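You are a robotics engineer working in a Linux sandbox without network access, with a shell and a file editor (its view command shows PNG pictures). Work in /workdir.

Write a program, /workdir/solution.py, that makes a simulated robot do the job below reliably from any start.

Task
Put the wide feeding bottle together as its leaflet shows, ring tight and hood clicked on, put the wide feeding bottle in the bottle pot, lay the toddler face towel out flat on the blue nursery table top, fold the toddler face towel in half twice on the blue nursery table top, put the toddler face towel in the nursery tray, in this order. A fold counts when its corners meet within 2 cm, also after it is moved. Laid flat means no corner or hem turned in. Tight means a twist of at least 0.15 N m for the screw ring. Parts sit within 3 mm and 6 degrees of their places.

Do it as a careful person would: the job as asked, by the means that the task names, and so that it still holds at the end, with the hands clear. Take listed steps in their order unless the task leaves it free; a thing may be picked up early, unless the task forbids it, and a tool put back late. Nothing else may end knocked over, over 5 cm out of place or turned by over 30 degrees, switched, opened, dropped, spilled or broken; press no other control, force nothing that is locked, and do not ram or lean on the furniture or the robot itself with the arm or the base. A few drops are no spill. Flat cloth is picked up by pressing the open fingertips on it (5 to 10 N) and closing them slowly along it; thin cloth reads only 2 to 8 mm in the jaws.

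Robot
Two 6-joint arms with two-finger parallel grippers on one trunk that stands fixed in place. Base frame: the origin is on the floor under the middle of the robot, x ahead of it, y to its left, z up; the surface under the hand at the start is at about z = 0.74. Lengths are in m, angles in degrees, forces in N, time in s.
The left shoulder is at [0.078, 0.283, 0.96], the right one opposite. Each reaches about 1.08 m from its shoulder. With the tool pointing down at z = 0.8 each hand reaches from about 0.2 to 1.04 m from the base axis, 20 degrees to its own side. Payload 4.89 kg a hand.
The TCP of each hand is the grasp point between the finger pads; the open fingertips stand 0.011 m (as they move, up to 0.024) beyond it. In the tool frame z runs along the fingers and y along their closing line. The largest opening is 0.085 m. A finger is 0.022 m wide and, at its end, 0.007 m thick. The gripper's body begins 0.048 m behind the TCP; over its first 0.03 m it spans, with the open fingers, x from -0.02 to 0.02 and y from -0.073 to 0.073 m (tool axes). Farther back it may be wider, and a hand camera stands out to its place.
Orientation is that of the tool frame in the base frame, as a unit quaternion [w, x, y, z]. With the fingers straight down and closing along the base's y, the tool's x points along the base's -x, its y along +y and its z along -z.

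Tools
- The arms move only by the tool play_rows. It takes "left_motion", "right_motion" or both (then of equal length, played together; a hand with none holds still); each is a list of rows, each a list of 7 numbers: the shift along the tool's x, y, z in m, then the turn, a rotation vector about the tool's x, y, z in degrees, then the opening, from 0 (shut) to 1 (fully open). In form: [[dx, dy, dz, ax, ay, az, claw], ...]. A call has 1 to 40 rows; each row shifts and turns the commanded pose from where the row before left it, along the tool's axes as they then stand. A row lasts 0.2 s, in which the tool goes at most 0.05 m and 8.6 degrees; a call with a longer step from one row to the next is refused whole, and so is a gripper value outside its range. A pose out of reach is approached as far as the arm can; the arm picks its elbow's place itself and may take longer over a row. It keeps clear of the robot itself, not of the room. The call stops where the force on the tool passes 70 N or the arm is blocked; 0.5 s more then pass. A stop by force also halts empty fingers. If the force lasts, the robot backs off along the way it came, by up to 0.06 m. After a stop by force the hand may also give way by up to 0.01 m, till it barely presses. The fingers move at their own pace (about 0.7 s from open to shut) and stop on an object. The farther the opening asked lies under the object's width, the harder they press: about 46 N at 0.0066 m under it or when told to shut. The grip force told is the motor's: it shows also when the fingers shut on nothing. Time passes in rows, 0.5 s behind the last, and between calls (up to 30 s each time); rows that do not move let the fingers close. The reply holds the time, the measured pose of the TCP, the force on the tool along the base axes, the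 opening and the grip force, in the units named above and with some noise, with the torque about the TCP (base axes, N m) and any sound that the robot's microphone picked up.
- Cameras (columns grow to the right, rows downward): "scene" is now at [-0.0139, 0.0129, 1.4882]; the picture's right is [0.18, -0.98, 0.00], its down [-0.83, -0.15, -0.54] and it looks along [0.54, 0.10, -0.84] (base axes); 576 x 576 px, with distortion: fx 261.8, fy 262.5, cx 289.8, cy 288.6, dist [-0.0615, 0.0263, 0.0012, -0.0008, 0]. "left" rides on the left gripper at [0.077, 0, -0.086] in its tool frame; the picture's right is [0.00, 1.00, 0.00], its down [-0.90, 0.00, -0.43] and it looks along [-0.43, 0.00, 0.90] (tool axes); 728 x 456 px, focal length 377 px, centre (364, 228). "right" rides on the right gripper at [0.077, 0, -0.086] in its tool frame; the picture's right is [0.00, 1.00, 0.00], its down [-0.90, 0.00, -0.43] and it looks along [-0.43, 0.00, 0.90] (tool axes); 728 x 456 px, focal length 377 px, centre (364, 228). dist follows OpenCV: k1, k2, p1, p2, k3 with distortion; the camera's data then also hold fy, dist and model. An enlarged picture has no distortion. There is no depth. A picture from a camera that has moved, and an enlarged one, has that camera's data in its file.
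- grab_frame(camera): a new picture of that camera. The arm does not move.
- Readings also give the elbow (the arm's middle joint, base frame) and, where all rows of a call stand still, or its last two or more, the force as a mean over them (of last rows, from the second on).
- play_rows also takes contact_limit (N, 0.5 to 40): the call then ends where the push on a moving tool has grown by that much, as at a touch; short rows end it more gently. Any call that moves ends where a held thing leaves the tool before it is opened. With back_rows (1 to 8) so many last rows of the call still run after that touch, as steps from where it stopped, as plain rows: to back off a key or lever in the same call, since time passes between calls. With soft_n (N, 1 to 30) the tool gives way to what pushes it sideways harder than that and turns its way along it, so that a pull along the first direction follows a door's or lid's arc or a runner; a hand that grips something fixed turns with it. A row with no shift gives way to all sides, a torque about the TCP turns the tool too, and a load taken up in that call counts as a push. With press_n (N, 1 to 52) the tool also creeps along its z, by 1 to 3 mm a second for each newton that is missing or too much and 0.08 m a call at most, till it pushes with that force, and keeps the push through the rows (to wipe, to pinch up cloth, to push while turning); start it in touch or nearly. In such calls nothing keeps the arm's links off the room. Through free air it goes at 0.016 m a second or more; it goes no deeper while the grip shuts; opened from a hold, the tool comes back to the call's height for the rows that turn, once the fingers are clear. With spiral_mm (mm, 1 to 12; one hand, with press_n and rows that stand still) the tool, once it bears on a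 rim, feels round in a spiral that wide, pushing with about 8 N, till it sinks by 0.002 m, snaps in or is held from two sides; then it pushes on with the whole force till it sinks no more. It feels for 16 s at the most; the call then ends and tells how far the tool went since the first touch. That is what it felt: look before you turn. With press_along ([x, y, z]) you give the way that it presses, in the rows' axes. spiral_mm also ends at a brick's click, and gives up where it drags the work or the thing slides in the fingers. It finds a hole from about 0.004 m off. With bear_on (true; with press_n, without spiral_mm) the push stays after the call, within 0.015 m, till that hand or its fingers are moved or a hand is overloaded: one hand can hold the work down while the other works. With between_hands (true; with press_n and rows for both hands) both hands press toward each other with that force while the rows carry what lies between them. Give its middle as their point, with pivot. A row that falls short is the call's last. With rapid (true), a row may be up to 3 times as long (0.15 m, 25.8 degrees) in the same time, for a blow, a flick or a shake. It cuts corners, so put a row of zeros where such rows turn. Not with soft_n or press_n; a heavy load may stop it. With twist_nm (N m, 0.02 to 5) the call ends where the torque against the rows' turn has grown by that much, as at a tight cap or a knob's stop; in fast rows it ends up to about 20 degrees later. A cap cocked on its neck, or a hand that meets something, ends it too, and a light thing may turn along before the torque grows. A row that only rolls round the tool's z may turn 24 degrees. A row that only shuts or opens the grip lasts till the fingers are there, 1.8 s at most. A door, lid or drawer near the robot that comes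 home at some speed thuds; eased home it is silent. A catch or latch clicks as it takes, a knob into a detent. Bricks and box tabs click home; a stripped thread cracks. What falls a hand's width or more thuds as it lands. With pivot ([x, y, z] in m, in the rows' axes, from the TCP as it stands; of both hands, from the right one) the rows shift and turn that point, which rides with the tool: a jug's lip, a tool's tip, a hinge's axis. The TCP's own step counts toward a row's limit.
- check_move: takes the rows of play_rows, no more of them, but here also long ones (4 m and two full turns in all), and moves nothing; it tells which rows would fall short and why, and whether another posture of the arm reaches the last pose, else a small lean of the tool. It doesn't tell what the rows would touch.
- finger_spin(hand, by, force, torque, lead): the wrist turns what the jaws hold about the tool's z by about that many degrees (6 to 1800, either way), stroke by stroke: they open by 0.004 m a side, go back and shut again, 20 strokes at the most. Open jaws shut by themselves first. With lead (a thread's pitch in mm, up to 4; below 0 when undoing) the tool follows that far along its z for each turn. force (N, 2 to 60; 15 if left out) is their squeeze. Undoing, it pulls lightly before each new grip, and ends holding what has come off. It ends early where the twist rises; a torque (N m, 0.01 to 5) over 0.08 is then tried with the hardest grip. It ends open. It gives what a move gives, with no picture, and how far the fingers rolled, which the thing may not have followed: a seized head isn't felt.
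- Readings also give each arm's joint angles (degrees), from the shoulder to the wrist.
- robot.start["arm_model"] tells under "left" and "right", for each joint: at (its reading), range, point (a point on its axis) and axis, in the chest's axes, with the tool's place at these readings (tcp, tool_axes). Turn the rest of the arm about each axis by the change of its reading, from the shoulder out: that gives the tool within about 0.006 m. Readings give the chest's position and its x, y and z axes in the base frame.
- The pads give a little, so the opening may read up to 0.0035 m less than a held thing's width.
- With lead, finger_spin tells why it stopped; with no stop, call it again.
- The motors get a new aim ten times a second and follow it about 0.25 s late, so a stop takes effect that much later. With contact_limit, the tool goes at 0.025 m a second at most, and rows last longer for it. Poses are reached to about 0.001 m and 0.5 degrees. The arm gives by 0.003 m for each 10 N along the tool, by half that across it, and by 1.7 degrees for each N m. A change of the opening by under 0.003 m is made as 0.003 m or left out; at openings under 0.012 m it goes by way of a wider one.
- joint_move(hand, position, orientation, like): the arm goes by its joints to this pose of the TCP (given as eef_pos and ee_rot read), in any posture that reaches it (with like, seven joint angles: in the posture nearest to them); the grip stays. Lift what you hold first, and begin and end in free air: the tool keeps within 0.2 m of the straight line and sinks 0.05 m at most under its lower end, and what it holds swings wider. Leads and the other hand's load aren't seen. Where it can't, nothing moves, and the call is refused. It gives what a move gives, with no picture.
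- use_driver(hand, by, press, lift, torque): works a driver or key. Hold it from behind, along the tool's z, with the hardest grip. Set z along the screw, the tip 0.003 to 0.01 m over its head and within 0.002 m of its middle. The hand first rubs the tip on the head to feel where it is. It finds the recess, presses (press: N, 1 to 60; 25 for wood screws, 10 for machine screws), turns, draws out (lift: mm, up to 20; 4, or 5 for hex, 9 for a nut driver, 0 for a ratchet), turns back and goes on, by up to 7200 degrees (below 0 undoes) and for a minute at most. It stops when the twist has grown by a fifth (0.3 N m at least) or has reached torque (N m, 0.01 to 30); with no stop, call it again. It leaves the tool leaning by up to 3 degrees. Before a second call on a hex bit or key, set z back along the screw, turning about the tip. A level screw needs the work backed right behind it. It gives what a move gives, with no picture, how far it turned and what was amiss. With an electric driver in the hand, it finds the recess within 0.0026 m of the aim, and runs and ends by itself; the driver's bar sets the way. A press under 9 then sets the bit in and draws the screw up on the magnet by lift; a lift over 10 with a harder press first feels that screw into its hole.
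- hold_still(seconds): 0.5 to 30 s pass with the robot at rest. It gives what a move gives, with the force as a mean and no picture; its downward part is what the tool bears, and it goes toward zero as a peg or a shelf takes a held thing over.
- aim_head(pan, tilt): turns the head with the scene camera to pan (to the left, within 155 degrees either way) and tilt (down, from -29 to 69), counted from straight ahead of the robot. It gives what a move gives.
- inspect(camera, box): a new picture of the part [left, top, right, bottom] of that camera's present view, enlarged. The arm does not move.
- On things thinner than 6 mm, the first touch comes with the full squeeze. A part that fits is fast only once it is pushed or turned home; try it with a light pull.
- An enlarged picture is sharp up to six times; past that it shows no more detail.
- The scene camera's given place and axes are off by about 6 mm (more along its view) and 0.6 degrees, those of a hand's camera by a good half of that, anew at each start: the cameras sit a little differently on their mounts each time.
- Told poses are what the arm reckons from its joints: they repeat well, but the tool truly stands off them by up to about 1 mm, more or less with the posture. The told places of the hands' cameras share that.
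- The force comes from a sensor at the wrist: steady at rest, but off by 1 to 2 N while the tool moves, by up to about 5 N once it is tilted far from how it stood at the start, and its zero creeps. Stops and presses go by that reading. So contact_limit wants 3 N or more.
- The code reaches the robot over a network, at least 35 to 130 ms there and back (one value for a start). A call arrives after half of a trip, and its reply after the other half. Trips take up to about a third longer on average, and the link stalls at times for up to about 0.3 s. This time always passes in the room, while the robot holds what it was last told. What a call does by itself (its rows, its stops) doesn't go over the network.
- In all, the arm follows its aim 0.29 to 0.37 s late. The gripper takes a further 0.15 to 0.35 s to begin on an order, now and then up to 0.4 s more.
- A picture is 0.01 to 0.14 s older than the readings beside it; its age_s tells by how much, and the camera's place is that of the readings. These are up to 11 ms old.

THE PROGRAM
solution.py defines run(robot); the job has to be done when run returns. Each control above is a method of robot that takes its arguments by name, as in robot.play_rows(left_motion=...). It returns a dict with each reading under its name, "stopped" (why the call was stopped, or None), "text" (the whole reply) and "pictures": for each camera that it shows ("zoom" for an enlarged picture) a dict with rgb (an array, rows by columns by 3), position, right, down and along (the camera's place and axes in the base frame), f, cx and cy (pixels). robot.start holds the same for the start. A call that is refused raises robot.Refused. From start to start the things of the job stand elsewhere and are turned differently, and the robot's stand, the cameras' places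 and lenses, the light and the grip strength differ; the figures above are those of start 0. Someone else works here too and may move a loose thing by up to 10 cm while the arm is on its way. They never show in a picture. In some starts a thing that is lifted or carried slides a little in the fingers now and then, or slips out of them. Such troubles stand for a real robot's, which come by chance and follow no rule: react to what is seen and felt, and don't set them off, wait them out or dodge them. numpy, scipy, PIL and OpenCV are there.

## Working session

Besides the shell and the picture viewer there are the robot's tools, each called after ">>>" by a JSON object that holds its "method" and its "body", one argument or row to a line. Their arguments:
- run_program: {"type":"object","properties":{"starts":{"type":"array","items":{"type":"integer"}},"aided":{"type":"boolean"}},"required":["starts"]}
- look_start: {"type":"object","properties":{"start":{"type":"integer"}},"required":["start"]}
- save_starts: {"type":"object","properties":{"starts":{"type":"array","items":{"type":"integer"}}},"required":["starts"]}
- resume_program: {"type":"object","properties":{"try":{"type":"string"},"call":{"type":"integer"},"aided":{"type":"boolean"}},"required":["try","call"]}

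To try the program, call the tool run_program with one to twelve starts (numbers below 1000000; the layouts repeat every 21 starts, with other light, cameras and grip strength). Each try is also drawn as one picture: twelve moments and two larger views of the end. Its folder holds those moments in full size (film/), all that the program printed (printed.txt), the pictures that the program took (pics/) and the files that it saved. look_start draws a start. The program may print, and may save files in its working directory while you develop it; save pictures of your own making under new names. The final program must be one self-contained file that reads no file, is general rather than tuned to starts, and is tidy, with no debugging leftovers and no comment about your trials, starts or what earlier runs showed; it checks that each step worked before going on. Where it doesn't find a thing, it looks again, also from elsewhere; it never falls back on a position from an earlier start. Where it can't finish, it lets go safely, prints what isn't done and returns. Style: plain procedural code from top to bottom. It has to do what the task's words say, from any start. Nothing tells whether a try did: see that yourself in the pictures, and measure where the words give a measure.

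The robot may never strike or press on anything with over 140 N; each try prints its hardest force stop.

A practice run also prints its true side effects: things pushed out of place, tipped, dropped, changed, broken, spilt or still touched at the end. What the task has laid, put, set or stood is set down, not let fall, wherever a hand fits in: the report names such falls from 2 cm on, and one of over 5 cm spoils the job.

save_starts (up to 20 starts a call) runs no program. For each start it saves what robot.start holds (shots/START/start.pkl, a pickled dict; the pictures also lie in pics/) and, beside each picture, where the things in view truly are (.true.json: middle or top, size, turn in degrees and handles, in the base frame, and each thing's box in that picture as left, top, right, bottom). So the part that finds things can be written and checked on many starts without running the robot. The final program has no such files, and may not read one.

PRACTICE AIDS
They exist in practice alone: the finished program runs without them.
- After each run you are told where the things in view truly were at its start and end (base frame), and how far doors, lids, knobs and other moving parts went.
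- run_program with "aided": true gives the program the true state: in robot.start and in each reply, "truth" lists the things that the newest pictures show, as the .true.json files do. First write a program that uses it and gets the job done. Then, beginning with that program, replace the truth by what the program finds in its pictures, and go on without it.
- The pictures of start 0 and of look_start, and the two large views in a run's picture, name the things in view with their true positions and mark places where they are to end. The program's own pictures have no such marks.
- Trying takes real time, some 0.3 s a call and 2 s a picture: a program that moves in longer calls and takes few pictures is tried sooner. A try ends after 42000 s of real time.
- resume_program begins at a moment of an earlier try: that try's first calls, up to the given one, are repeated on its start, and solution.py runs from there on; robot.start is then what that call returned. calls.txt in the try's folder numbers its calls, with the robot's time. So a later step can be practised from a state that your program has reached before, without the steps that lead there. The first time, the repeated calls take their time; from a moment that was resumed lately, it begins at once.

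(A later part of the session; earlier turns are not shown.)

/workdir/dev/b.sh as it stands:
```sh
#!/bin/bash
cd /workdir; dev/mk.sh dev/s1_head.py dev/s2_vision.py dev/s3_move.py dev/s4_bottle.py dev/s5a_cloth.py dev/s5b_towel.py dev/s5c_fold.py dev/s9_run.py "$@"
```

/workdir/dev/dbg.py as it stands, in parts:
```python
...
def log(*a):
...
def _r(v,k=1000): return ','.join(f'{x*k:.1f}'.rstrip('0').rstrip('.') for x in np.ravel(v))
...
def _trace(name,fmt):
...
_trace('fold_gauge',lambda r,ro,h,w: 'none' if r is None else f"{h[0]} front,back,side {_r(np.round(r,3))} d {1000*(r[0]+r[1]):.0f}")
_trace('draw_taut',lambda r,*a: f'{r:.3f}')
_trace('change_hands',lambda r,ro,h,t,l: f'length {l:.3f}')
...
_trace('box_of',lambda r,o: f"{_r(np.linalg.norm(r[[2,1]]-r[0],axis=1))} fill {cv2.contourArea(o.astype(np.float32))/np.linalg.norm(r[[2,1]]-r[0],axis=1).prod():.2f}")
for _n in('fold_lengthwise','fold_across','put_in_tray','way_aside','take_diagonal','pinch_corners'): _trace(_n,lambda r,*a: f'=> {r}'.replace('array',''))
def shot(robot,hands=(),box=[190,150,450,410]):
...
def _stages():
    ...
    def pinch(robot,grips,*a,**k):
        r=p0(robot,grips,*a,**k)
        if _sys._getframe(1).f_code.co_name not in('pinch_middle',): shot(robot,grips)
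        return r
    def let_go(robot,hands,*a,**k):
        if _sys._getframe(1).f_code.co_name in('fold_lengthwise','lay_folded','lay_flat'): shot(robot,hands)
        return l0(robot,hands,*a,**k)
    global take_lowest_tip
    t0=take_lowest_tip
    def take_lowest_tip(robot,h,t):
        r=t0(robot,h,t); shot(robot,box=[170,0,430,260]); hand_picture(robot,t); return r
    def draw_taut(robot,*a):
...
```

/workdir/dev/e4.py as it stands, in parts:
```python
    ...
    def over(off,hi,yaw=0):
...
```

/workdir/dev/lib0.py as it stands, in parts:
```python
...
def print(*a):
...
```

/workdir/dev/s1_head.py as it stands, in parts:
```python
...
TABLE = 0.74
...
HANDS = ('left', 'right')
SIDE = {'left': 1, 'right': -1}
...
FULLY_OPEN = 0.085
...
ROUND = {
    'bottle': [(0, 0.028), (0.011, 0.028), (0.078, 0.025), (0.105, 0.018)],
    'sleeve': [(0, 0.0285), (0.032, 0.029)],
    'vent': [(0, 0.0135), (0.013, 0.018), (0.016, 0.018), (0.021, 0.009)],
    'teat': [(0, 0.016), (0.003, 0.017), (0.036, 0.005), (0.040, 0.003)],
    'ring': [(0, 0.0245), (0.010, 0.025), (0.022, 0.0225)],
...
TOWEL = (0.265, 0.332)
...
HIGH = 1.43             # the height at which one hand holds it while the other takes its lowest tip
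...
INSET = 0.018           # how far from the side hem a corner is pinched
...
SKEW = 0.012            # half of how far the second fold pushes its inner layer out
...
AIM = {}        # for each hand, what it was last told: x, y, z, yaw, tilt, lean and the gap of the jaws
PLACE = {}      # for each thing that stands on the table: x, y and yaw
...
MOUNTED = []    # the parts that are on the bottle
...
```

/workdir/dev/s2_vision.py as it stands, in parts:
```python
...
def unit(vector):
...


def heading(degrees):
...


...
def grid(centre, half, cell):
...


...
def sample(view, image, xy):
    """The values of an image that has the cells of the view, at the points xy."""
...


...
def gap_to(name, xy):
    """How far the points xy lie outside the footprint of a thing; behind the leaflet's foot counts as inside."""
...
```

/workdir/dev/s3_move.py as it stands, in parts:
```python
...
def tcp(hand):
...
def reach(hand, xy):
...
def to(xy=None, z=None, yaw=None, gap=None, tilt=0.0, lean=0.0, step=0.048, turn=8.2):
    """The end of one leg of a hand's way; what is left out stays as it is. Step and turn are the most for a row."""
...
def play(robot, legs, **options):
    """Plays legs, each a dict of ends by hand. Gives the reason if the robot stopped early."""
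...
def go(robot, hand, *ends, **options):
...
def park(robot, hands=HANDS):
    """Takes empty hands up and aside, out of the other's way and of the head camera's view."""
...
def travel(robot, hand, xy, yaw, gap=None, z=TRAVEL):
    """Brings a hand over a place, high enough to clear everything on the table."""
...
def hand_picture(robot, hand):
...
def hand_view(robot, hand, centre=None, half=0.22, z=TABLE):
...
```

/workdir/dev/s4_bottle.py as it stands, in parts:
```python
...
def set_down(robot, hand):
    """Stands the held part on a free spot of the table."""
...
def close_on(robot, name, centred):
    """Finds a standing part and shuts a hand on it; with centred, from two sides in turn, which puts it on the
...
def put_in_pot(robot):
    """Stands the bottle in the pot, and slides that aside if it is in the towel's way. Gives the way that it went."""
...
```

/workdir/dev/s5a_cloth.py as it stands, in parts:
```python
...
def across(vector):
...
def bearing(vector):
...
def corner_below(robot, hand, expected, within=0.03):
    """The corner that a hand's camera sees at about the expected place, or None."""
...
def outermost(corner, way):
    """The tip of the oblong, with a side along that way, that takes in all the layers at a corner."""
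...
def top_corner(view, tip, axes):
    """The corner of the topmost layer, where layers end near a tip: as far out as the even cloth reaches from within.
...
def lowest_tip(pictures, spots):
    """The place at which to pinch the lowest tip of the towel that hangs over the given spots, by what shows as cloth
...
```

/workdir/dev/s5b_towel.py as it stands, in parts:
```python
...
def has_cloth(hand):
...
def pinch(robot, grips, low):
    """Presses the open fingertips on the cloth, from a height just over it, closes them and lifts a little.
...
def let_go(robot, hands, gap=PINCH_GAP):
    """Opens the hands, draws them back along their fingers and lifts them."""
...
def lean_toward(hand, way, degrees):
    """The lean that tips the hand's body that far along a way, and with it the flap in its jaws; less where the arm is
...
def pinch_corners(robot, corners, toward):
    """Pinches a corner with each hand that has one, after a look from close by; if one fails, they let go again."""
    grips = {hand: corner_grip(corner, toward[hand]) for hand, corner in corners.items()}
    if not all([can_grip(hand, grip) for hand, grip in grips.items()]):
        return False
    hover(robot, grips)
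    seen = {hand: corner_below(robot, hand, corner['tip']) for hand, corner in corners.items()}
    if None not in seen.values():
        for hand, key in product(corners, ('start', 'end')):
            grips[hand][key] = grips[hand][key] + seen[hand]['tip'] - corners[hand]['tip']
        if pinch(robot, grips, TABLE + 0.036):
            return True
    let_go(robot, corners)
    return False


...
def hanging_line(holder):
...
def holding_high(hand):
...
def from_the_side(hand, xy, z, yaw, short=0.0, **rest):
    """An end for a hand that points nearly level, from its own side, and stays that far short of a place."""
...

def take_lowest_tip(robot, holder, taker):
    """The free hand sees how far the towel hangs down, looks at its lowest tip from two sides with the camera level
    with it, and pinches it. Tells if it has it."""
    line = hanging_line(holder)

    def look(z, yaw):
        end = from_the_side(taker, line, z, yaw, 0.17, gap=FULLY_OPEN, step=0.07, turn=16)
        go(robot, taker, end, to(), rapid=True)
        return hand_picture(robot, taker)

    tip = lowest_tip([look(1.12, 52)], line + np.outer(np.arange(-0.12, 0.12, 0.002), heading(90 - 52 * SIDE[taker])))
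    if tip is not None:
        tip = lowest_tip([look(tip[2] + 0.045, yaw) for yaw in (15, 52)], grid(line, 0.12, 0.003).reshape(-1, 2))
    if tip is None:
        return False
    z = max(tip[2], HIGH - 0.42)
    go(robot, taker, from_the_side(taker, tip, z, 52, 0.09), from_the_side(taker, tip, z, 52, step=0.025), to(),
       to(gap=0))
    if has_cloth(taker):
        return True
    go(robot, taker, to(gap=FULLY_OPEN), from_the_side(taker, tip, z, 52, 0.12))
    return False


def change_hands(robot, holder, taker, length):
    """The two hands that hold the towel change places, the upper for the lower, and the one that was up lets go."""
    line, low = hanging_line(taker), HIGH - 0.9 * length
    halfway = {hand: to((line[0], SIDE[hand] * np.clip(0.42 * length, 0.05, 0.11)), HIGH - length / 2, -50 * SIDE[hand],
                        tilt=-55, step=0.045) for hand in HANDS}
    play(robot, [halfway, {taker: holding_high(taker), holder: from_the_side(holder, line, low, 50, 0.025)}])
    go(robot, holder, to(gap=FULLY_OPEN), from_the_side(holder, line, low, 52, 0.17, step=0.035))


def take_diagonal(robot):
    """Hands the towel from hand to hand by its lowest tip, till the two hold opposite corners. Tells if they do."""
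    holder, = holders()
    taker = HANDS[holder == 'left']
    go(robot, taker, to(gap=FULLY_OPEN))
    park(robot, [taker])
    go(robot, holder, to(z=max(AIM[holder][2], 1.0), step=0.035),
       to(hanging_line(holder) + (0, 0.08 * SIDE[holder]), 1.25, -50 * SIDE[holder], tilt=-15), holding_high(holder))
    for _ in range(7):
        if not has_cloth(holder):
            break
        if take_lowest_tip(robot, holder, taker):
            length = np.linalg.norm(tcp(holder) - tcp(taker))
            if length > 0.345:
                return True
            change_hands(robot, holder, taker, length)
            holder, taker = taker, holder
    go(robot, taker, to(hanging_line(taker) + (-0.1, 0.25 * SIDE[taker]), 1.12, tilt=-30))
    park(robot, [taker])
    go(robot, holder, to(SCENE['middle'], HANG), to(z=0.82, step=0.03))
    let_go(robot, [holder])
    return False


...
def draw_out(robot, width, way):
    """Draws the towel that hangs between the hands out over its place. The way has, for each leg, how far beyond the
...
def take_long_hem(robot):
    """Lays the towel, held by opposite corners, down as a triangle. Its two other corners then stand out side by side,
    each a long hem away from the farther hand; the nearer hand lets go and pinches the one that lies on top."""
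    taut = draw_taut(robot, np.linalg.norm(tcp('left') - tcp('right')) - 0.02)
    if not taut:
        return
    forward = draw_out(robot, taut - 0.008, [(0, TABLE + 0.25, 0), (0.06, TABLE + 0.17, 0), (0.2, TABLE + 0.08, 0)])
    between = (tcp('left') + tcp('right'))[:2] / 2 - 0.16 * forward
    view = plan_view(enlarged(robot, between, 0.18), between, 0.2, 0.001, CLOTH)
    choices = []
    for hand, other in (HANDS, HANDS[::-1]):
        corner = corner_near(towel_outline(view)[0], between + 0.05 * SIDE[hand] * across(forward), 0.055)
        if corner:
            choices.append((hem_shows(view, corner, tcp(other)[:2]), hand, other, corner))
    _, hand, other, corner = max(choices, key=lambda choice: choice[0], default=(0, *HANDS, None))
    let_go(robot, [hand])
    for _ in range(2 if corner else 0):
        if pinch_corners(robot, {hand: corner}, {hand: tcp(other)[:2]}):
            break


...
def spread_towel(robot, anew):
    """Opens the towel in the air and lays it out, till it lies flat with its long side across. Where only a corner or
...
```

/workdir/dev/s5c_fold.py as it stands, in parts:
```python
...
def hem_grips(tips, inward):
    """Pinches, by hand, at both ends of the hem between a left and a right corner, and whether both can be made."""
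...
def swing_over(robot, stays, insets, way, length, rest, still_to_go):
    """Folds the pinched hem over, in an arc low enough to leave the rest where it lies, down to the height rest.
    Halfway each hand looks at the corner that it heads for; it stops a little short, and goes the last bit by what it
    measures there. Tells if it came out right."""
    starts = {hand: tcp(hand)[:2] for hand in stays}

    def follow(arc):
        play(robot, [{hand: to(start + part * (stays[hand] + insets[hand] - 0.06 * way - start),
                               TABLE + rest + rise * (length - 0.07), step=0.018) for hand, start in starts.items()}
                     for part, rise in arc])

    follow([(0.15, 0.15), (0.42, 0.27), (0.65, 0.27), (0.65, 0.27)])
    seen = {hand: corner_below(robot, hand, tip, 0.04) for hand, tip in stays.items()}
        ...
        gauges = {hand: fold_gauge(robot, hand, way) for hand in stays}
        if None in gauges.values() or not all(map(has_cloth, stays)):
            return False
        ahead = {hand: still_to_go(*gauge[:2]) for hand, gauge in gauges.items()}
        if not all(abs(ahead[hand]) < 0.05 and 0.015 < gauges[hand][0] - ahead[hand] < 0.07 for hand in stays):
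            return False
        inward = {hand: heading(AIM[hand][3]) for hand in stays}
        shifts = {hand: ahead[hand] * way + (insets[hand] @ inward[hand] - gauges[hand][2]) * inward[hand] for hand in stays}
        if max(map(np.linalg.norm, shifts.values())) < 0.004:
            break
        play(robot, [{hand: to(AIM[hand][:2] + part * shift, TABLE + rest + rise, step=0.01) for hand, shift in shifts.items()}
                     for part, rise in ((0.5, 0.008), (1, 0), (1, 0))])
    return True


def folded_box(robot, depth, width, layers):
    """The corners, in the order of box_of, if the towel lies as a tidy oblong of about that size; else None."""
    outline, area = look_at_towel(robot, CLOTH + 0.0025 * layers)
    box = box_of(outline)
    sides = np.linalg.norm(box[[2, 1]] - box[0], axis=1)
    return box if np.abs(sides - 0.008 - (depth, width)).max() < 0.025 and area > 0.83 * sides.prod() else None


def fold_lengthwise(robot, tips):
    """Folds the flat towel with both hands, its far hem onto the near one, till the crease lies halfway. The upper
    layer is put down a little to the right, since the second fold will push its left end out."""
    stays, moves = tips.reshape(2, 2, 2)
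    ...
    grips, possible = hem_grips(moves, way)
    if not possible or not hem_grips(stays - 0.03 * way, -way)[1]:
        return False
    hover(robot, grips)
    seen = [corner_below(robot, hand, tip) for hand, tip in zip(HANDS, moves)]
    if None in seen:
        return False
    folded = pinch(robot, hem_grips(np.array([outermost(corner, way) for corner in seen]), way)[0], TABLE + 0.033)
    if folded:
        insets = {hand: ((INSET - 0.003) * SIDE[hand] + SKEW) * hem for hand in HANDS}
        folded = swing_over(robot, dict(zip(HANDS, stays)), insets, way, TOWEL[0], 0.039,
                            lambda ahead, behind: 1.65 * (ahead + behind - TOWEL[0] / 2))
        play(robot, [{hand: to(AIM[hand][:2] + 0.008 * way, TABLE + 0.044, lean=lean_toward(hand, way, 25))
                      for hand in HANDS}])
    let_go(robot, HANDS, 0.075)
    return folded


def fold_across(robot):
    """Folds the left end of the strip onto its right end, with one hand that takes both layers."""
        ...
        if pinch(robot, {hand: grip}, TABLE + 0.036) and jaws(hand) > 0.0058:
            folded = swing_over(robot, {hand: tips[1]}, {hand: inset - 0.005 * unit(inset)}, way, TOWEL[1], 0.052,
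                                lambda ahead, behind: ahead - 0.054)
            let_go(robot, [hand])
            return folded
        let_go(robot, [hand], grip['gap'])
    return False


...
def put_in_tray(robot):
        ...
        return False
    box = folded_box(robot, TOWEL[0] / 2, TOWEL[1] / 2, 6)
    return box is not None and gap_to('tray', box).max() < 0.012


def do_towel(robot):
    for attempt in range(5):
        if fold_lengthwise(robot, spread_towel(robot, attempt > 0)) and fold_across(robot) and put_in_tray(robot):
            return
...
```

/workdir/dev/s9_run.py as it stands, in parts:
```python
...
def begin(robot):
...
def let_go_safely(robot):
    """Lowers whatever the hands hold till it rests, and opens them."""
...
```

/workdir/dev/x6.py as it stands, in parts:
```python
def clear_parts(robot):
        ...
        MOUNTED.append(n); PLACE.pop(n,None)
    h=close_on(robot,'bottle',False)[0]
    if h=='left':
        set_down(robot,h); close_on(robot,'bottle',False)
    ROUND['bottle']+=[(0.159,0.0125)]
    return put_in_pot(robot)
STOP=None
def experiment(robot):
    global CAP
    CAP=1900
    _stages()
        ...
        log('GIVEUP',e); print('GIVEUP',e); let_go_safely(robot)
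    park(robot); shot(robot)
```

View /tmp/a.png

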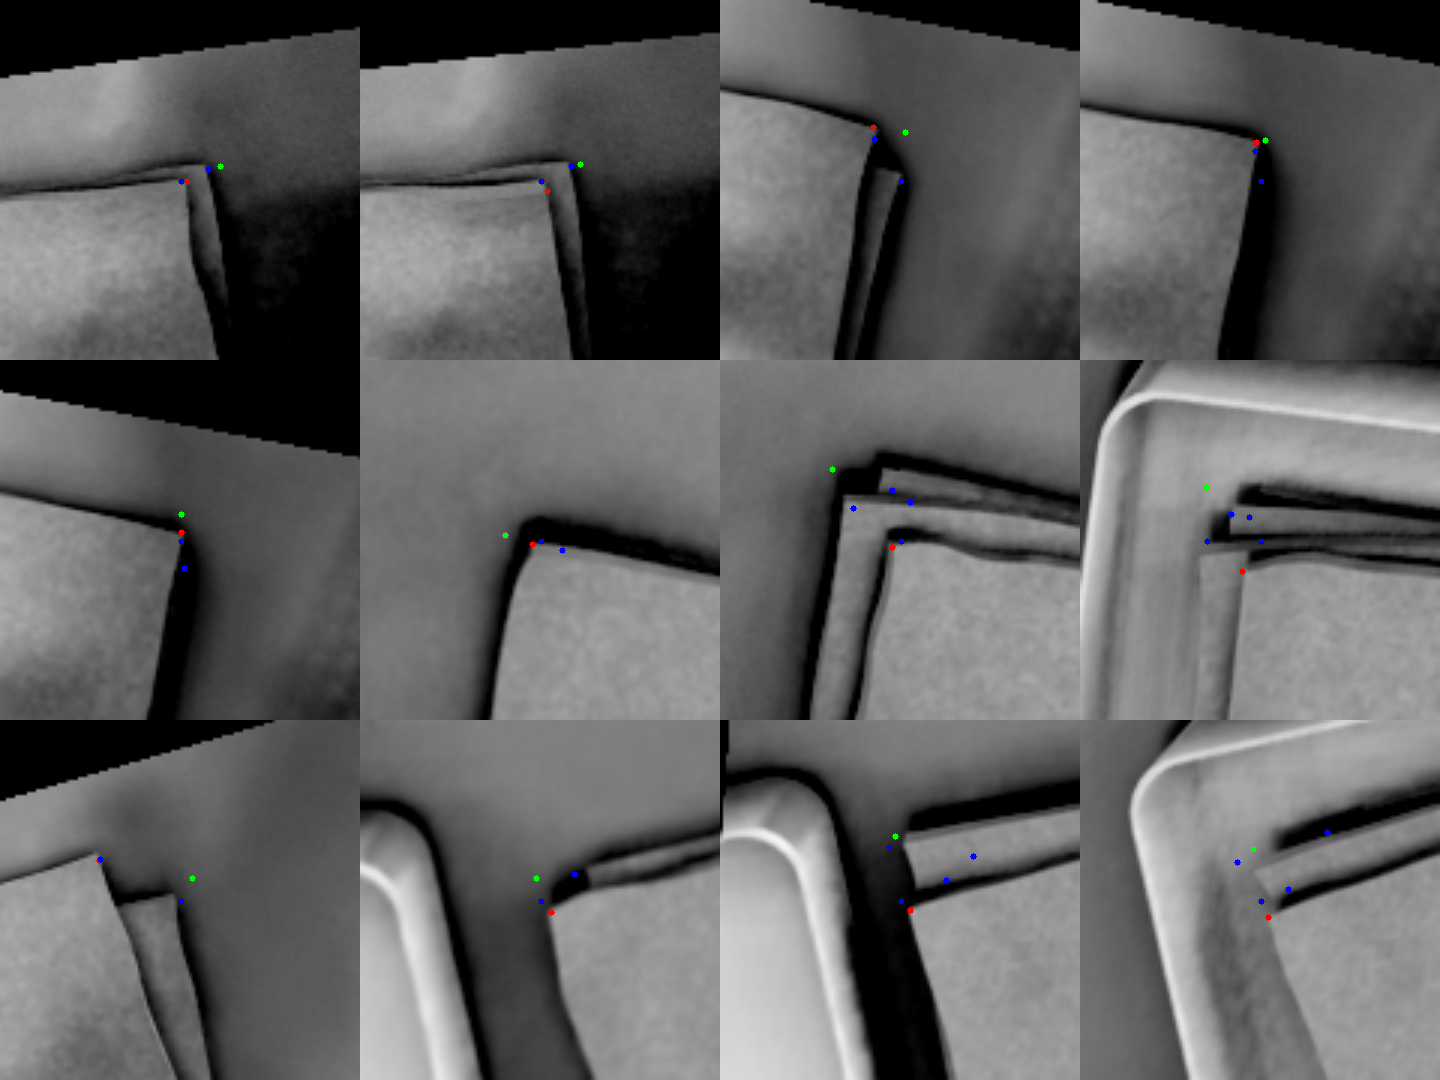

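```bash
cd /workdir; python3 - <<'E'
p='dev/s5c_fold.py'; s=open(p).read()
def rep(a,b,n=1):
    global s
    assert s.count(a)>=1,a
    s=s.replace(a,b)
rep('''    measures there. Tells if it came out right."""''','''    measures there. Gives where those corners then lie, or None if it went amiss."""''')
rep('''        if None in gauges.values() or not all(map(has_cloth, stays)):
            return False
        ahead = {hand: still_to_go(*gauge[:2]) for hand, gauge in gauges.items()}
        if not all(abs(ahead[hand]) < 0.05 and 0.015 < gauges[hand][0] - ahead[hand] < 0.07 for hand in stays):
            return False
        inward = {hand: heading(AIM[hand][3]) for hand in stays}
''','''        if None in gauges.values() or not all(map(has_cloth, stays)):
            return None
        ahead = {hand: still_to_go(*gauge[:2]) for hand, gauge in gauges.items()}
        if not all(abs(ahead[hand]) < 0.05 and 0.01 < gauges[hand][0] - ahead[hand] < 0.08 for hand in stays):
            return None
        inward = {hand: heading(AIM[hand][3]) for hand in stays}
        stays = {hand: tcp(hand)[:2] + gauge[0] * way - gauge[2] * inward[hand] for hand, gauge in gauges.items()}
''')
rep('''                     for part, rise in ((0.5, 0.008), (1, 0), (1, 0))])
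    return True
''','''                     for part, rise in ((0.5, 0.008), (1, 0), (1, 0))])
    return stays


def layer_ends(robot, hand, place, way, layers):
    """Looks at the corners that lie stacked at a place. Gives where the topmost one lies and how far the outermost
    reach, from that place: along the way and toward the side of the hand's camera."""
    axes = np.array([way, across(way) * np.sign(across(way) @ -heading(AIM[hand][3]))])
    view = hand_view(robot, hand, place, 0.1, TABLE + 0.006 * layers)
    spots = grid((-0.005, -0.005), 0.04, 0.001)
    spots = spots[sample(view, view['cloth'], place + spots @ axes) > 0]
    reaches = np.sort(spots, axis=0)[-12] - 0.002 if len(spots) > 12 else np.zeros(2)
    return axes @ (top_corner(view, place + reaches @ axes, axes) - place), reaches
''')
rep('''    layer is put down a little to the right, since the second fold will push its left end out."""''','''    layer is put down a little to the right, since the second fold will push its left end out. Gives, by hand, how far
    its corners lie off the lower ones, or None."""''')
rep('''    if not possible or not hem_grips(stays - 0.03 * way, -way)[1]:
        return False''','''    if not possible or not hem_grips(stays - 0.03 * way, -way)[1]:
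        return None''')
rep('''    if None in seen:
        return False
    folded = pinch(robot, hem_grips(np.array([outermost(corner, way) for corner in seen]), way)[0], TABLE + 0.033)
    if folded:
        insets = {hand: ((INSET - 0.003) * SIDE[hand] + SKEW) * hem for hand in HANDS}
        folded = swing_over(robot, dict(zip(HANDS, stays)), insets, way, TOWEL[0], 0.039,
                            lambda ahead, behind: 1.65 * (ahead + behind - TOWEL[0] / 2))
        play(robot, [{hand: to(AIM[hand][:2] + 0.008 * way, TABLE + 0.044, lean=lean_toward(hand, way, 25))
                      for hand in HANDS}])
    let_go(robot, HANDS, 0.075)
    return folded
''','''    if None in seen:
        return None
    lower = None
    if pinch(robot, hem_grips(np.array([outermost(corner, way) for corner in seen]), way)[0], TABLE + 0.033):
        insets = {hand: ((INSET - 0.003) * SIDE[hand] + SKEW) * hem for hand in HANDS}
        lower = swing_over(robot, dict(zip(HANDS, stays)), insets, way, TOWEL[0], 0.039,
                           lambda ahead, behind: 1.5 * ahead + 1.13 * behind - 0.62 * TOWEL[0])
        play(robot, [{hand: to(AIM[hand][:2] + 0.008 * way, TABLE + 0.044, lean=lean_toward(hand, way, 25))
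                      for hand in HANDS}])
    let_go(robot, HANDS, 0.075)
    return lower and {hand: layer_ends(robot, hand, lower[hand], way, 2)[0] for hand in HANDS}
''')
rep('''            folded = swing_over(robot, {hand: tips[1]}, {hand: inset - 0.005 * unit(inset)}, way, TOWEL[1], 0.052,
                                lambda ahead, behind: ahead - 0.054)
            let_go(robot, [hand])
            return folded
''','''            lower = swing_over(robot, {hand: tips[1]}, {hand: inset - 0.005 * unit(inset)}, way, TOWEL[1], 0.052,
                               lambda ahead, behind: ahead - 0.054)
            let_go(robot, [hand])
            return lower and layer_ends(robot, hand, lower[hand], way, 4)
''')
rep('''    box = folded_box(robot, TOWEL[0] / 2, TOWEL[1] / 2, 6)
    return box is not None and gap_to('tray', box).max() < 0.012
''','''    box = folded_box(robot, TOWEL[0] / 2, TOWEL[1] / 2, 6)
    if box is None or gap_to('tray', box).max() > 0.012:
        return False
    way = unit(box[1] - box[0])
    travel(robot, 'right', box[1] + 0.03 * across(way), bearing(across(way)))
    return layer_ends(robot, 'right', box[1], way, 5)
''')
open(p,'w').write(s)

p='dev/s5b_towel.py'; s=open(p).read()
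rep('''def take_lowest_tip(robot, holder, taker):
    """The free hand sees how far the towel hangs down, looks at its lowest tip from two sides with the camera level
    with it, and pinches it. Tells if it has it."""''','''def take_lowest_tip(robot, holder, taker, missed):
    """The free hand sees how far the towel hangs down, looks at its lowest tip from three sides with the camera level
    with it, and pinches it. Tells if it has it; if not, the place is added to those missed, which it leaves out."""''')
rep('''        tip = lowest_tip([look(tip[2] + 0.045, yaw) for yaw in (15, 52)], grid(line, 0.12, 0.003).reshape(-1, 2))
''','''        spots = grid(line, 0.12, 0.003).reshape(-1, 2)
        for place in missed[-2:]:
            spots = spots[np.linalg.norm(spots - place, axis=1) > 0.02]
        tip = lowest_tip([look(tip[2] + 0.045, yaw) for yaw in (15, 33, 52)], spots)
''')
rep('''    go(robot, taker, to(gap=FULLY_OPEN), from_the_side(taker, tip, z, 52, 0.12))
''','''    missed.append(tip[:2])
    go(robot, taker, to(gap=FULLY_OPEN), from_the_side(taker, tip, z, 52, 0.12))
''')
a=s.index('def change_hands'); b=s.index('def take_diagonal')
s=s[:a]+'''def change_hands(robot, holder, taker, length):
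    """The two hands that hold the towel change places, the upper for the lower, and the one that was up lets go. With
    only a short length between them, it lets go when they are side by side."""
    line = hanging_line(taker)
    play(robot, [{hand: to((line[0], SIDE[hand] * np.clip(0.42 * length, 0.055, 0.11)), HIGH - length / 2, -50 * SIDE[hand],
                           tilt=-55, step=0.045) for hand in HANDS}])
    if length > 0.22:
        play(robot, [{taker: holding_high(taker), holder: from_the_side(holder, line, HIGH - 0.9 * length, 50, 0.025)}])
    go(robot, holder, to(gap=FULLY_OPEN), from_the_side(holder, AIM[holder], AIM[holder][2], 52, 0.14, step=0.035))
    go(robot, taker, holding_high(taker))


'''+s[b:]
rep('''    for _ in range(7):
        if not has_cloth(holder):
            break
        if take_lowest_tip(robot, holder, taker):''','''    missed = []
    for _ in range(8):
        if not has_cloth(holder):
            break
        if take_lowest_tip(robot, holder, taker, missed):''')
rep('''            holder, taker = taker, holder
''','''            holder, taker, missed = taker, holder, []
''')
rep('draw_out(robot, taut - 0.008,','draw_out(robot, taut - 0.03,')
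rep('''    seen = {hand: corner_below(robot, hand, corner['tip']) for hand''','''    seen = {hand: corner_below(robot, hand, corner['tip'], 0.04) for hand''')
open(p,'w').write(s)

p='dev/dbg.py'; s=open(p).read()
rep('''    def take_lowest_tip(robot,h,t):
        r=t0(robot,h,t); shot(robot,box=[170,0,430,260]); hand_picture(robot,t); return r''','''    def take_lowest_tip(robot,h,t,m):
        r=t0(robot,h,t,m)
        if not r: shot(robot,box=[170,0,430,260])
        return r''')
rep('''        if _sys._getframe(1).f_code.co_name not in('pinch_middle',): shot(robot,grips)''','''        if _sys._getframe(1).f_code.co_name not in('pinch_middle',): shot(robot)''')
rep('''shot(robot,hands)
        return l0''','''shot(robot)
        return l0''')
rep("_trace('draw_taut'","_trace('layer_ends',lambda r,ro,h,p,w,n: f'{h[0]} at({_r(p.round(3))}) top({_r(r[0].round(3))}) reach({_r(r[1].round(3))})')\n_trace('draw_taut'")
rep("lambda r,*a: f'=> {r}'.replace('array','')","lambda r,*a: f'=> {bool(r)}'")
open(p,'w').write(s)

p='dev/x6.py'; s=open(p).read()
rep('''    h=close_on(robot,'bottle',False)[0]
    if h=='left':
        set_down(robot,h); close_on(robot,'bottle',False)
    ROUND['bottle']+=[(0.159,0.0125)]
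    return put_in_pot(robot)
''','''    try:
        h=close_on(robot,'bottle',False)[0]
        if h=='left':
            set_down(robot,h); close_on(robot,'bottle',False)
        ROUND['bottle']+=[(0.159,0.0125)]
        return put_in_pot(robot)
    except GiveUp as e:
        log('GIVEUP',e); MOUNTED.append('bottle'); PLACE.pop('bottle',None)
''')
a=s.index('STOP=None')
s=s[:a]+'''CYCLES=1; CAP=3600
def experiment(robot):
    _stages()
    begin(robot)
    clear_parts(robot); log('CLEARED')
    try:
        for cycle in range(CYCLES):
            tips=spread_towel(robot,cycle>0); log('FLAT')
            if fold_lengthwise(robot,tips) and fold_across(robot) and put_in_tray(robot): log('TOWEL DONE')
            if _tm.time()-_T0>CAP-1800: break
    except GiveUp as e:
        log('GIVEUP',e); print('GIVEUP',e); let_go_safely(robot)
    park(robot); shot(robot)
'''
open(p,'w').write(s)
E
dev/b.sh dev/dbg.py dev/x6.py; sed -n 1,200p dev/mock.py | grep -n -E "def |argv" | head -30; (timeout 500 python3 dev/mock.py 3 2>&1 | tail -5); grep -v PIC /tmp/mock/3/log.txt | grep -E "short|refus|=>|layer_ends|FLAT|DONE|Error|change_hands" | cut -c1-200 | tail -30
```

```text
8:def col(m,h): a,b=m.HUES[h]; k=1.3 if h in('white','beige','yellow') else 1; return (105*np.exp(a)*k*0.8,128*k*0.8,140*np.exp(b)*k*0.8)
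11:    def __init__(s,sid,m):
20:    def rep(s,**k):
25:    def grip(s,h,w):
52:    def stack(s):
58:    def play_rows(s,left_motion=None,right_motion=None,rapid=False,**k):
97:    def draw(s,p,size):
99:        def fill(pts,h,hull=True):
123:    def cam(s,c):
127:    def grab_frame(s,camera): s.t+=.1; p=s.cam(camera); return dict(pictures={camera:s.draw(p,p['rgb'].shape[:2])},truth=[dict(name=v,centre=[*s.th[k][:2],.76],tilt=0,foot_top_z=s.T[v]['foot_top_z']) for k,v in N.items()])
128:    def inspect(s,camera,box):
131:    def hold_still(s,seconds): s.t+=seconds+0.5; return s.rep()
133:    for sid in sys.argv[1:]:
3 done 88 calls 215 s []
    way_aside => False
#45 80s change_hands:1288<take_diagonal<spread_towel L(580,75.3,1340.3) o4.0 F(0,0,0) R(580,-75.3,1340.3) o4.0 F(0,0,0)  
#46 82s change_hands:1292<take_diagonal<spread_towel L(493.8,185.6,1340.3) o85.0 F(0,0,0)  
#47 84s change_hands:1293<take_diagonal<spread_towel R(580,-70,1430) o4.0 F(0,0,0)  
    change_hands length 0.179
    take_diagonal => True
    pinch_corners => True
FLAT
    layer_ends l at(357,215) top(0,3) reach(-3,0)
    layer_ends r at(357,-114) top(0,5) reach(-3,2)
    fold_lengthwise => True
    layer_ends l at(357,-115) top(-4,2) reach(-6,-1)
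    fold_across => True
    layer_ends r at(485,-322) top(7,-2) reach(3,-6)
    put_in_tray => True
TOWEL DONE
```

>>> {"method": "run_program", "body": {
  "starts": [0,7,11,20,9,14],
  "aided": true
}}

```text
start 0: the program ran to its end; ended at 261 s after 134 calls; force stops 0; side effects: face towel is still touched; picture: runs/026_start0/film.png
truly, at the start (base frame, m): wide feeding bottle middle [0.593, -0.027, 0.792], turned 84.0 degrees; grip sleeve middle [0.658, 0.096, 0.756], turned 127.0 degrees; air vent middle [0.541, 0.263, 0.75], turned -76.0 degrees; amber teat middle [0.475, 0.199, 0.76], turned 114.0 degrees; screw ring middle [0.519, 0.11, 0.751], turned -159.0 degrees; teat hood middle [0.421, -0.03, 0.766], turned 76.0 degrees; bottle pot top [0.368, -0.138, 0.744], turned -108.0 degrees; toddler face towel middle [0.53, 0.475, 0.767], its own corners [[0.61, 0.503, 0.776], [0.62, 0.433, 0.747], [0.601, 0.451, 0.76], [0.464, 0.573, 0.747]], 26% lying open; blue nursery table top top [0.655, 0.15, 0.74], turned -90.0 degrees; nursery tray top [0.592, -0.212, 0.744], turned -98.0 degrees; nursery tray middle [0.592, -0.212, 0.757], turned -98.0 degrees; bottle pot middle [0.368, -0.138, 0.77], turned -108.0 degrees; bottle leaflet middle [0.854, 0.161, 0.873], turned -97.0 degrees; small towel basket middle [0.531, 0.512, 0.762], turned -113.0 degrees
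truly, at the end (base frame, m): wide feeding bottle middle [0.335, -0.208, 0.796], turned 83.0 degrees; grip sleeve middle [0.436, -0.418, 0.756], turned -179.0 degrees; air vent middle [0.518, -0.42, 0.75], turned -77.0 degrees; amber teat middle [0.582, -0.419, 0.76], turned 111.0 degrees; screw ring middle [0.649, -0.419, 0.751], turned -166.0 degrees; teat hood middle [0.708, -0.417, 0.766], turned 78.0 degrees; bottle pot top [0.336, -0.204, 0.744], turned -100.0 degrees; toddler face towel middle [0.579, -0.046, 1.277], its own corners [[0.554, -0.062, 1.144], [0.58, -0.013, 1.077], [0.609, -0.09, 1.308], [0.584, -0.072, 1.387]], 14% lying open; blue nursery table top top [0.655, 0.15, 0.74], turned -90.0 degrees; nursery tray top [0.592, -0.212, 0.744], turned -98.0 degrees
6, in play
    READING.update(robot.play_rows(**rows, **options))
                   ~~~~~~~~~~~~~~~^^^^^^^^^^^^^^^^^^^
  File "solution.py", line 1647, in call
    if _tm.time()-_T0>CAP: raise RuntimeError('wall cap')
                           ^^^^^^^^^^^^^^^^^^^^^^^^^^^^^^
RuntimeError: wall cap

start 7: the program ran to its end; ended at 221 s after 128 calls; force stops 0; side effects: none; picture: runs/026_start7/film.png
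truly, at the start (base frame, m): wide feeding bottle middle [0.579, -0.139, 0.792], turned 69.0 degrees; grip sleeve middle [0.663, -0.11, 0.756], turned 1.0 degrees; air vent middle [0.819, -0.039, 0.75], turned 159.0 degrees; amber teat middle [0.68, 0.145, 0.76], turned -166.0 degrees; screw ring middle [0.609, 0.038, 0.751], turned -44.0 degrees; teat hood middle [0.76, -0.115, 0.766], turned 153.0 degrees; bottle pot top [0.471, -0.097, 0.744], turned -41.0 degrees; toddler face towel middle [0.635, 0.322, 0.773], its own corners [[0.711, 0.352, 0.775], [0.72, 0.281, 0.748], [0.706, 0.307, 0.757], [0.556, 0.393, 0.743]], 24% lying open; blue nursery table top top [0.755, 0.0, 0.74], turned -90.0 degrees; nursery tray top [0.77, -0.372, 0.744], turned -95.0 degrees; nursery tray middle [0.77, -0.372, 0.757], turned -95.0 degrees; small towel basket middle [0.714, 0.306, 0.762], turned -88.0 degrees; bottle pot middle [0.471, -0.097, 0.77], turned -41.0 degrees
truly, at the end (base frame, m): wide feeding bottle middle [0.44, -0.378, 0.796], turned 76.0 degrees; grip sleeve middle [0.556, -0.582, 0.756], turned 123.0 degrees; air vent middle [0.621, -0.58, 0.75], turned 159.0 degrees; amber teat middle [0.597, 0.176, 0.76], turned -156.0 degrees; screw ring middle [0.755, -0.581, 0.751], turned -45.0 degrees; teat hood middle [0.815, -0.581, 0.766], turned 153.0 degrees; toddler face towel middle [0.586, -0.027, 0.747], its own corners [[0.564, 0.156, 0.743], [0.57, 0.141, 0.758], [0.497, -0.185, 0.748], [0.48, -0.17, 0.743]], 53% lying open; blue nursery table top top [0.755, 0.0, 0.74], turned -90.0 degrees; nursery tray top [0.77, -0.372, 0.744], turned -95.0 degrees; bottle pot middle [0.443, -0.373, 0.77], turned -37.0 degrees

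start 11: the program ran to its end; ended at 258 s after 146 calls; force stops 0; side effects: face towel is still touched; picture: runs/026_start11/film.png
truly, at the start (base frame, m): wide feeding bottle middle [0.347, -0.123, 0.792], turned -6.0 degrees; grip sleeve middle [0.487, 0.125, 0.756], turned 92.0 degrees; air vent middle [0.603, -0.005, 0.75], turned 161.0 degrees; amber teat middle [0.478, -0.174, 0.76], turned 97.0 degrees; screw ring middle [0.504, -0.09, 0.751], turned 96.0 degrees; teat hood middle [0.619, -0.101, 0.766], turned 62.0 degrees; bottle pot top [0.406, 0.032, 0.744], turned 100.0 degrees; toddler face towel middle [0.531, 0.325, 0.766], its own corners [[0.611, 0.354, 0.776], [0.62, 0.283, 0.747], [0.603, 0.299, 0.758], [0.468, 0.424, 0.747]], 26% lying open; blue nursery table top top [0.655, 0.0, 0.74], turned -90.0 degrees; nursery tray top [0.487, -0.363, 0.744], turned -88.0 degrees; small towel basket middle [0.55, 0.355, 0.762], turned -120.0 degrees; bottle pot middle [0.406, 0.032, 0.77], turned 100.0 degrees; nursery tray middle [0.487, -0.363, 0.757], turned -88.0 degrees; bottle leaflet middle [0.826, -0.108, 0.873], turned -106.0 degrees
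truly, at the end (base frame, m): wide feeding bottle middle [0.331, -0.368, 0.796], turned -7.0 degrees; grip sleeve middle [0.462, -0.575, 0.756], turned 101.0 degrees; air vent middle [0.533, -0.577, 0.75], turned 161.0 degrees; amber teat middle [0.597, -0.577, 0.76], turned 78.0 degrees; screw ring middle [0.662, -0.572, 0.751], turned 96.0 degrees; teat hood middle [0.725, -0.575, 0.766], turned 62.0 degrees; bottle pot top [0.331, -0.363, 0.744], turned 109.0 degrees; toddler face towel middle [0.534, -0.046, 0.757], its own corners [[0.568, 0.17, 0.754], [0.421, -0.012, 0.743], [0.55, -0.246, 0.791], [0.444, -0.079, 0.743]], 42% lying open; nursery tray top [0.487, -0.363, 0.744], turned -88.0 degrees; nursery tray middle [0.487, -0.363, 0.757], turned -88.0 degrees; bottle pot middle [0.331, -0.363, 0.77], turned 109.0 degrees; bottle leaflet middle [0.826, -0.108, 0.873], turned -106.0 degrees; small towel basket middle [0.55, 0.355, 0.762], turned -120.0 degrees
6, in play
    READING.update(robot.play_rows(**rows, **options))
                   ~~~~~~~~~~~~~~~^^^^^^^^^^^^^^^^^^^
  File "solution.py", line 1647, in call
    if _tm.time()-_T0>CAP: raise RuntimeError('wall cap')
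                           ^^^^^^^^^^^^^^^^^^^^^^^^^^^^^^
RuntimeError: wall cap

start 20: the program ran to its end; ended at 257 s after 151 calls; force stops 0; side effects: face towel is still touched; picture: runs/026_start20/film.png
truly, at the start (base frame, m): wide feeding bottle middle [0.536, 0.14, 0.792], turned 4.0 degrees; grip sleeve middle [0.659, -0.014, 0.756], turned -140.0 degrees; air vent middle [0.389, -0.102, 0.75], turned 113.0 degrees; amber teat middle [0.747, -0.021, 0.76], turned 54.0 degrees; screw ring middle [0.687, -0.112, 0.751], turned -93.0 degrees; teat hood middle [0.542, -0.078, 0.766], turned -158.0 degrees; toddler face towel middle [0.581, 0.335, 0.772], its own corners [[0.65, 0.372, 0.777], [0.667, 0.294, 0.747], [0.645, 0.311, 0.757], [0.527, 0.423, 0.747]], 25% lying open; blue nursery table top top [0.705, 0.0, 0.74], turned -90.0 degrees; nursery tray top [0.643, -0.376, 0.744], turned -100.0 degrees; nursery tray middle [0.643, -0.376, 0.757], turned -100.0 degrees; bottle pot middle [0.43, -0.345, 0.77], turned -84.0 degrees; small towel basket middle [0.623, 0.389, 0.762], turned -97.0 degrees
truly, at the end (base frame, m): bottle pot top [0.43, -0.345, 0.744], turned -84.0 degrees; toddler face towel middle [0.506, -0.086, 0.752], its own corners [[0.435, -0.155, 0.745], [0.452, -0.169, 0.749], [0.442, -0.165, 0.753], [0.427, -0.151, 0.756]], 27% lying open; blue nursery table top top [0.705, 0.0, 0.74], turned -90.0 degrees; nursery tray top [0.643, -0.376, 0.744], turned -100.0 degrees; bottle pot middle [0.43, -0.345, 0.77], turned -84.0 degrees; small towel basket middle [0.622, 0.387, 0.762], turned -96.0 degrees; nursery tray middle [0.643, -0.376, 0.757], turned -100.0 degrees; bottle leaflet middle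 [0.913, -0.039, 0.873], turned -83.0 degrees
6, in play
    READING.update(robot.play_rows(**rows, **options))
                   ~~~~~~~~~~~~~~~^^^^^^^^^^^^^^^^^^^
  File "solution.py", line 1647, in call
    if _tm.time()-_T0>CAP: raise RuntimeError('wall cap')
                           ^^^^^^^^^^^^^^^^^^^^^^^^^^^^^^
RuntimeError: wall cap

start 9: the program ran to its end; ended at 272 s after 132 calls; force stops 0; side effects: face towel is still touched; picture: runs/026_start9/film.png
truly, at the start (base frame, m): wide feeding bottle middle [0.691, -0.013, 0.792], turned 44.0 degrees; grip sleeve middle [0.457, 0.244, 0.756], turned -104.0 degrees; air vent middle [0.654, 0.157, 0.75], turned -111.0 degrees; amber teat middle [0.397, -0.01, 0.76], turned 16.0 degrees; screw ring middle [0.574, 0.181, 0.751], turned -174.0 degrees; teat hood middle [0.571, -0.018, 0.766], turned 88.0 degrees; bottle pot top [0.427, 0.091, 0.744], turned 123.0 degrees; toddler face towel middle [0.529, 0.474, 0.767], its own corners [[0.611, 0.504, 0.777], [0.617, 0.433, 0.749], [0.603, 0.452, 0.765], [0.46, 0.575, 0.747]], 27% lying open; blue nursery table top top [0.655, 0.15, 0.74], turned -90.0 degrees; nursery tray top [0.538, -0.214, 0.744], turned -74.0 degrees; small towel basket middle [0.554, 0.516, 0.762], turned -71.0 degrees; nursery tray middle [0.538, -0.214, 0.757], turned -74.0 degrees; bottle pot middle [0.427, 0.091, 0.77], turned 123.0 degrees; bottle leaflet middle [0.855, 0.197, 0.873], turned -90.0 degrees
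truly, at the end (base frame, m): wide feeding bottle middle [0.33, -0.209, 0.796], turned 45.0 degrees; grip sleeve middle [0.448, -0.432, 0.756], turned -102.0 degrees; air vent middle [0.513, -0.433, 0.75], turned -112.0 degrees; amber teat middle [0.456, -0.029, 0.76], turned 23.0 degrees; screw ring middle [0.643, -0.432, 0.751], turned -173.0 degrees; teat hood middle [0.709, -0.433, 0.766], turned 88.0 degrees; bottle pot top [0.329, -0.205, 0.744], turned 127.0 degrees; toddler face towel middle [0.525, 0.135, 1.14], its own corners [[0.527, 0.376, 1.159], [0.513, 0.187, 1.043], [0.526, -0.103, 1.188], [0.524, 0.085, 1.003]], 14% lying open; blue nursery table top top [0.655, 0.15, 0.74], turned -90.0 degrees; nursery tray top [0.538, -0.214, 0.744], turned -74.0 degrees; nursery tray middle [0.538, -0.214, 0.757], turned -74.0 degrees; small towel basket middle [0.554, 0.516, 0.762], turned -71.0 degrees
e "solution.py", line 1692, in shot
    robot.inspect(camera='scene',box=box)
    ~~~~~~~~~~~~~^^^^^^^^^^^^^^^^^^^^^^^^
  File "solution.py", line 1647, in call
    if _tm.time()-_T0>CAP: raise RuntimeError('wall cap')
                           ^^^^^^^^^^^^^^^^^^^^^^^^^^^^^^
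RuntimeError: wall cap

start 14: the program ran to its end; ended at 283 s after 159 calls; force stops 0; side effects: face towel is still touched; picture: runs/026_start14/film.png
truly, at the start (base frame, m): wide feeding bottle middle [0.635, 0.16, 0.792], turned 1.0 degrees; grip sleeve middle [0.534, 0.243, 0.756], turned -49.0 degrees; air vent middle [0.595, -0.034, 0.75], turned -176.0 degrees; amber teat middle [0.648, 0.032, 0.76], turned 26.0 degrees; screw ring middle [0.732, 0.01, 0.751], turned 92.0 degrees; teat hood middle [0.762, 0.144, 0.766], turned 52.0 degrees; bottle pot top [0.49, 0.029, 0.744], turned 54.0 degrees; toddler face towel middle [0.627, 0.429, 0.767], its own corners [[0.707, 0.458, 0.785], [0.715, 0.388, 0.762], [0.698, 0.406, 0.772], [0.559, 0.527, 0.747]], 26% lying open; blue nursery table top top [0.755, 0.1, 0.74], turned -90.0 degrees; nursery tray top [0.657, -0.246, 0.744], turned -87.0 degrees; nursery tray middle [0.657, -0.246, 0.757], turned -87.0 degrees; small towel basket middle [0.629, 0.462, 0.762], turned -69.0 degrees; bottle pot middle [0.49, 0.029, 0.77], turned 54.0 degrees
truly, at the end (base frame, m): wide feeding bottle middle [0.433, -0.251, 0.796], turned 2.0 degrees; grip sleeve middle [0.564, -0.45, 0.756], turned -62.0 degrees; air vent middle [0.63, -0.449, 0.75], turned -175.0 degrees; amber teat middle [0.695, -0.451, 0.76], turned 25.0 degrees; screw ring middle [0.761, -0.448, 0.751], turned 93.0 degrees; teat hood middle [0.823, 0.696, 0.766], turned 11.0 degrees; toddler face towel middle [0.61, 0.096, 1.054], its own corners [[0.609, -0.077, 0.967], [0.604, -0.066, 1.139], [0.604, 0.248, 1.147], [0.61, 0.25, 0.928]], 19% lying open; blue nursery table top top [0.755, 0.1, 0.74],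 turned -90.0 degrees; nursery tray top [0.657, -0.246, 0.744], turned -87.0 degrees
6, in play
    READING.update(robot.play_rows(**rows, **options))
                   ~~~~~~~~~~~~~~~^^^^^^^^^^^^^^^^^^^
  File "solution.py", line 1647, in call
    if _tm.time()-_T0>CAP: raise RuntimeError('wall cap')
                           ^^^^^^^^^^^^^^^^^^^^^^^^^^^^^^
RuntimeError: wall cap
```

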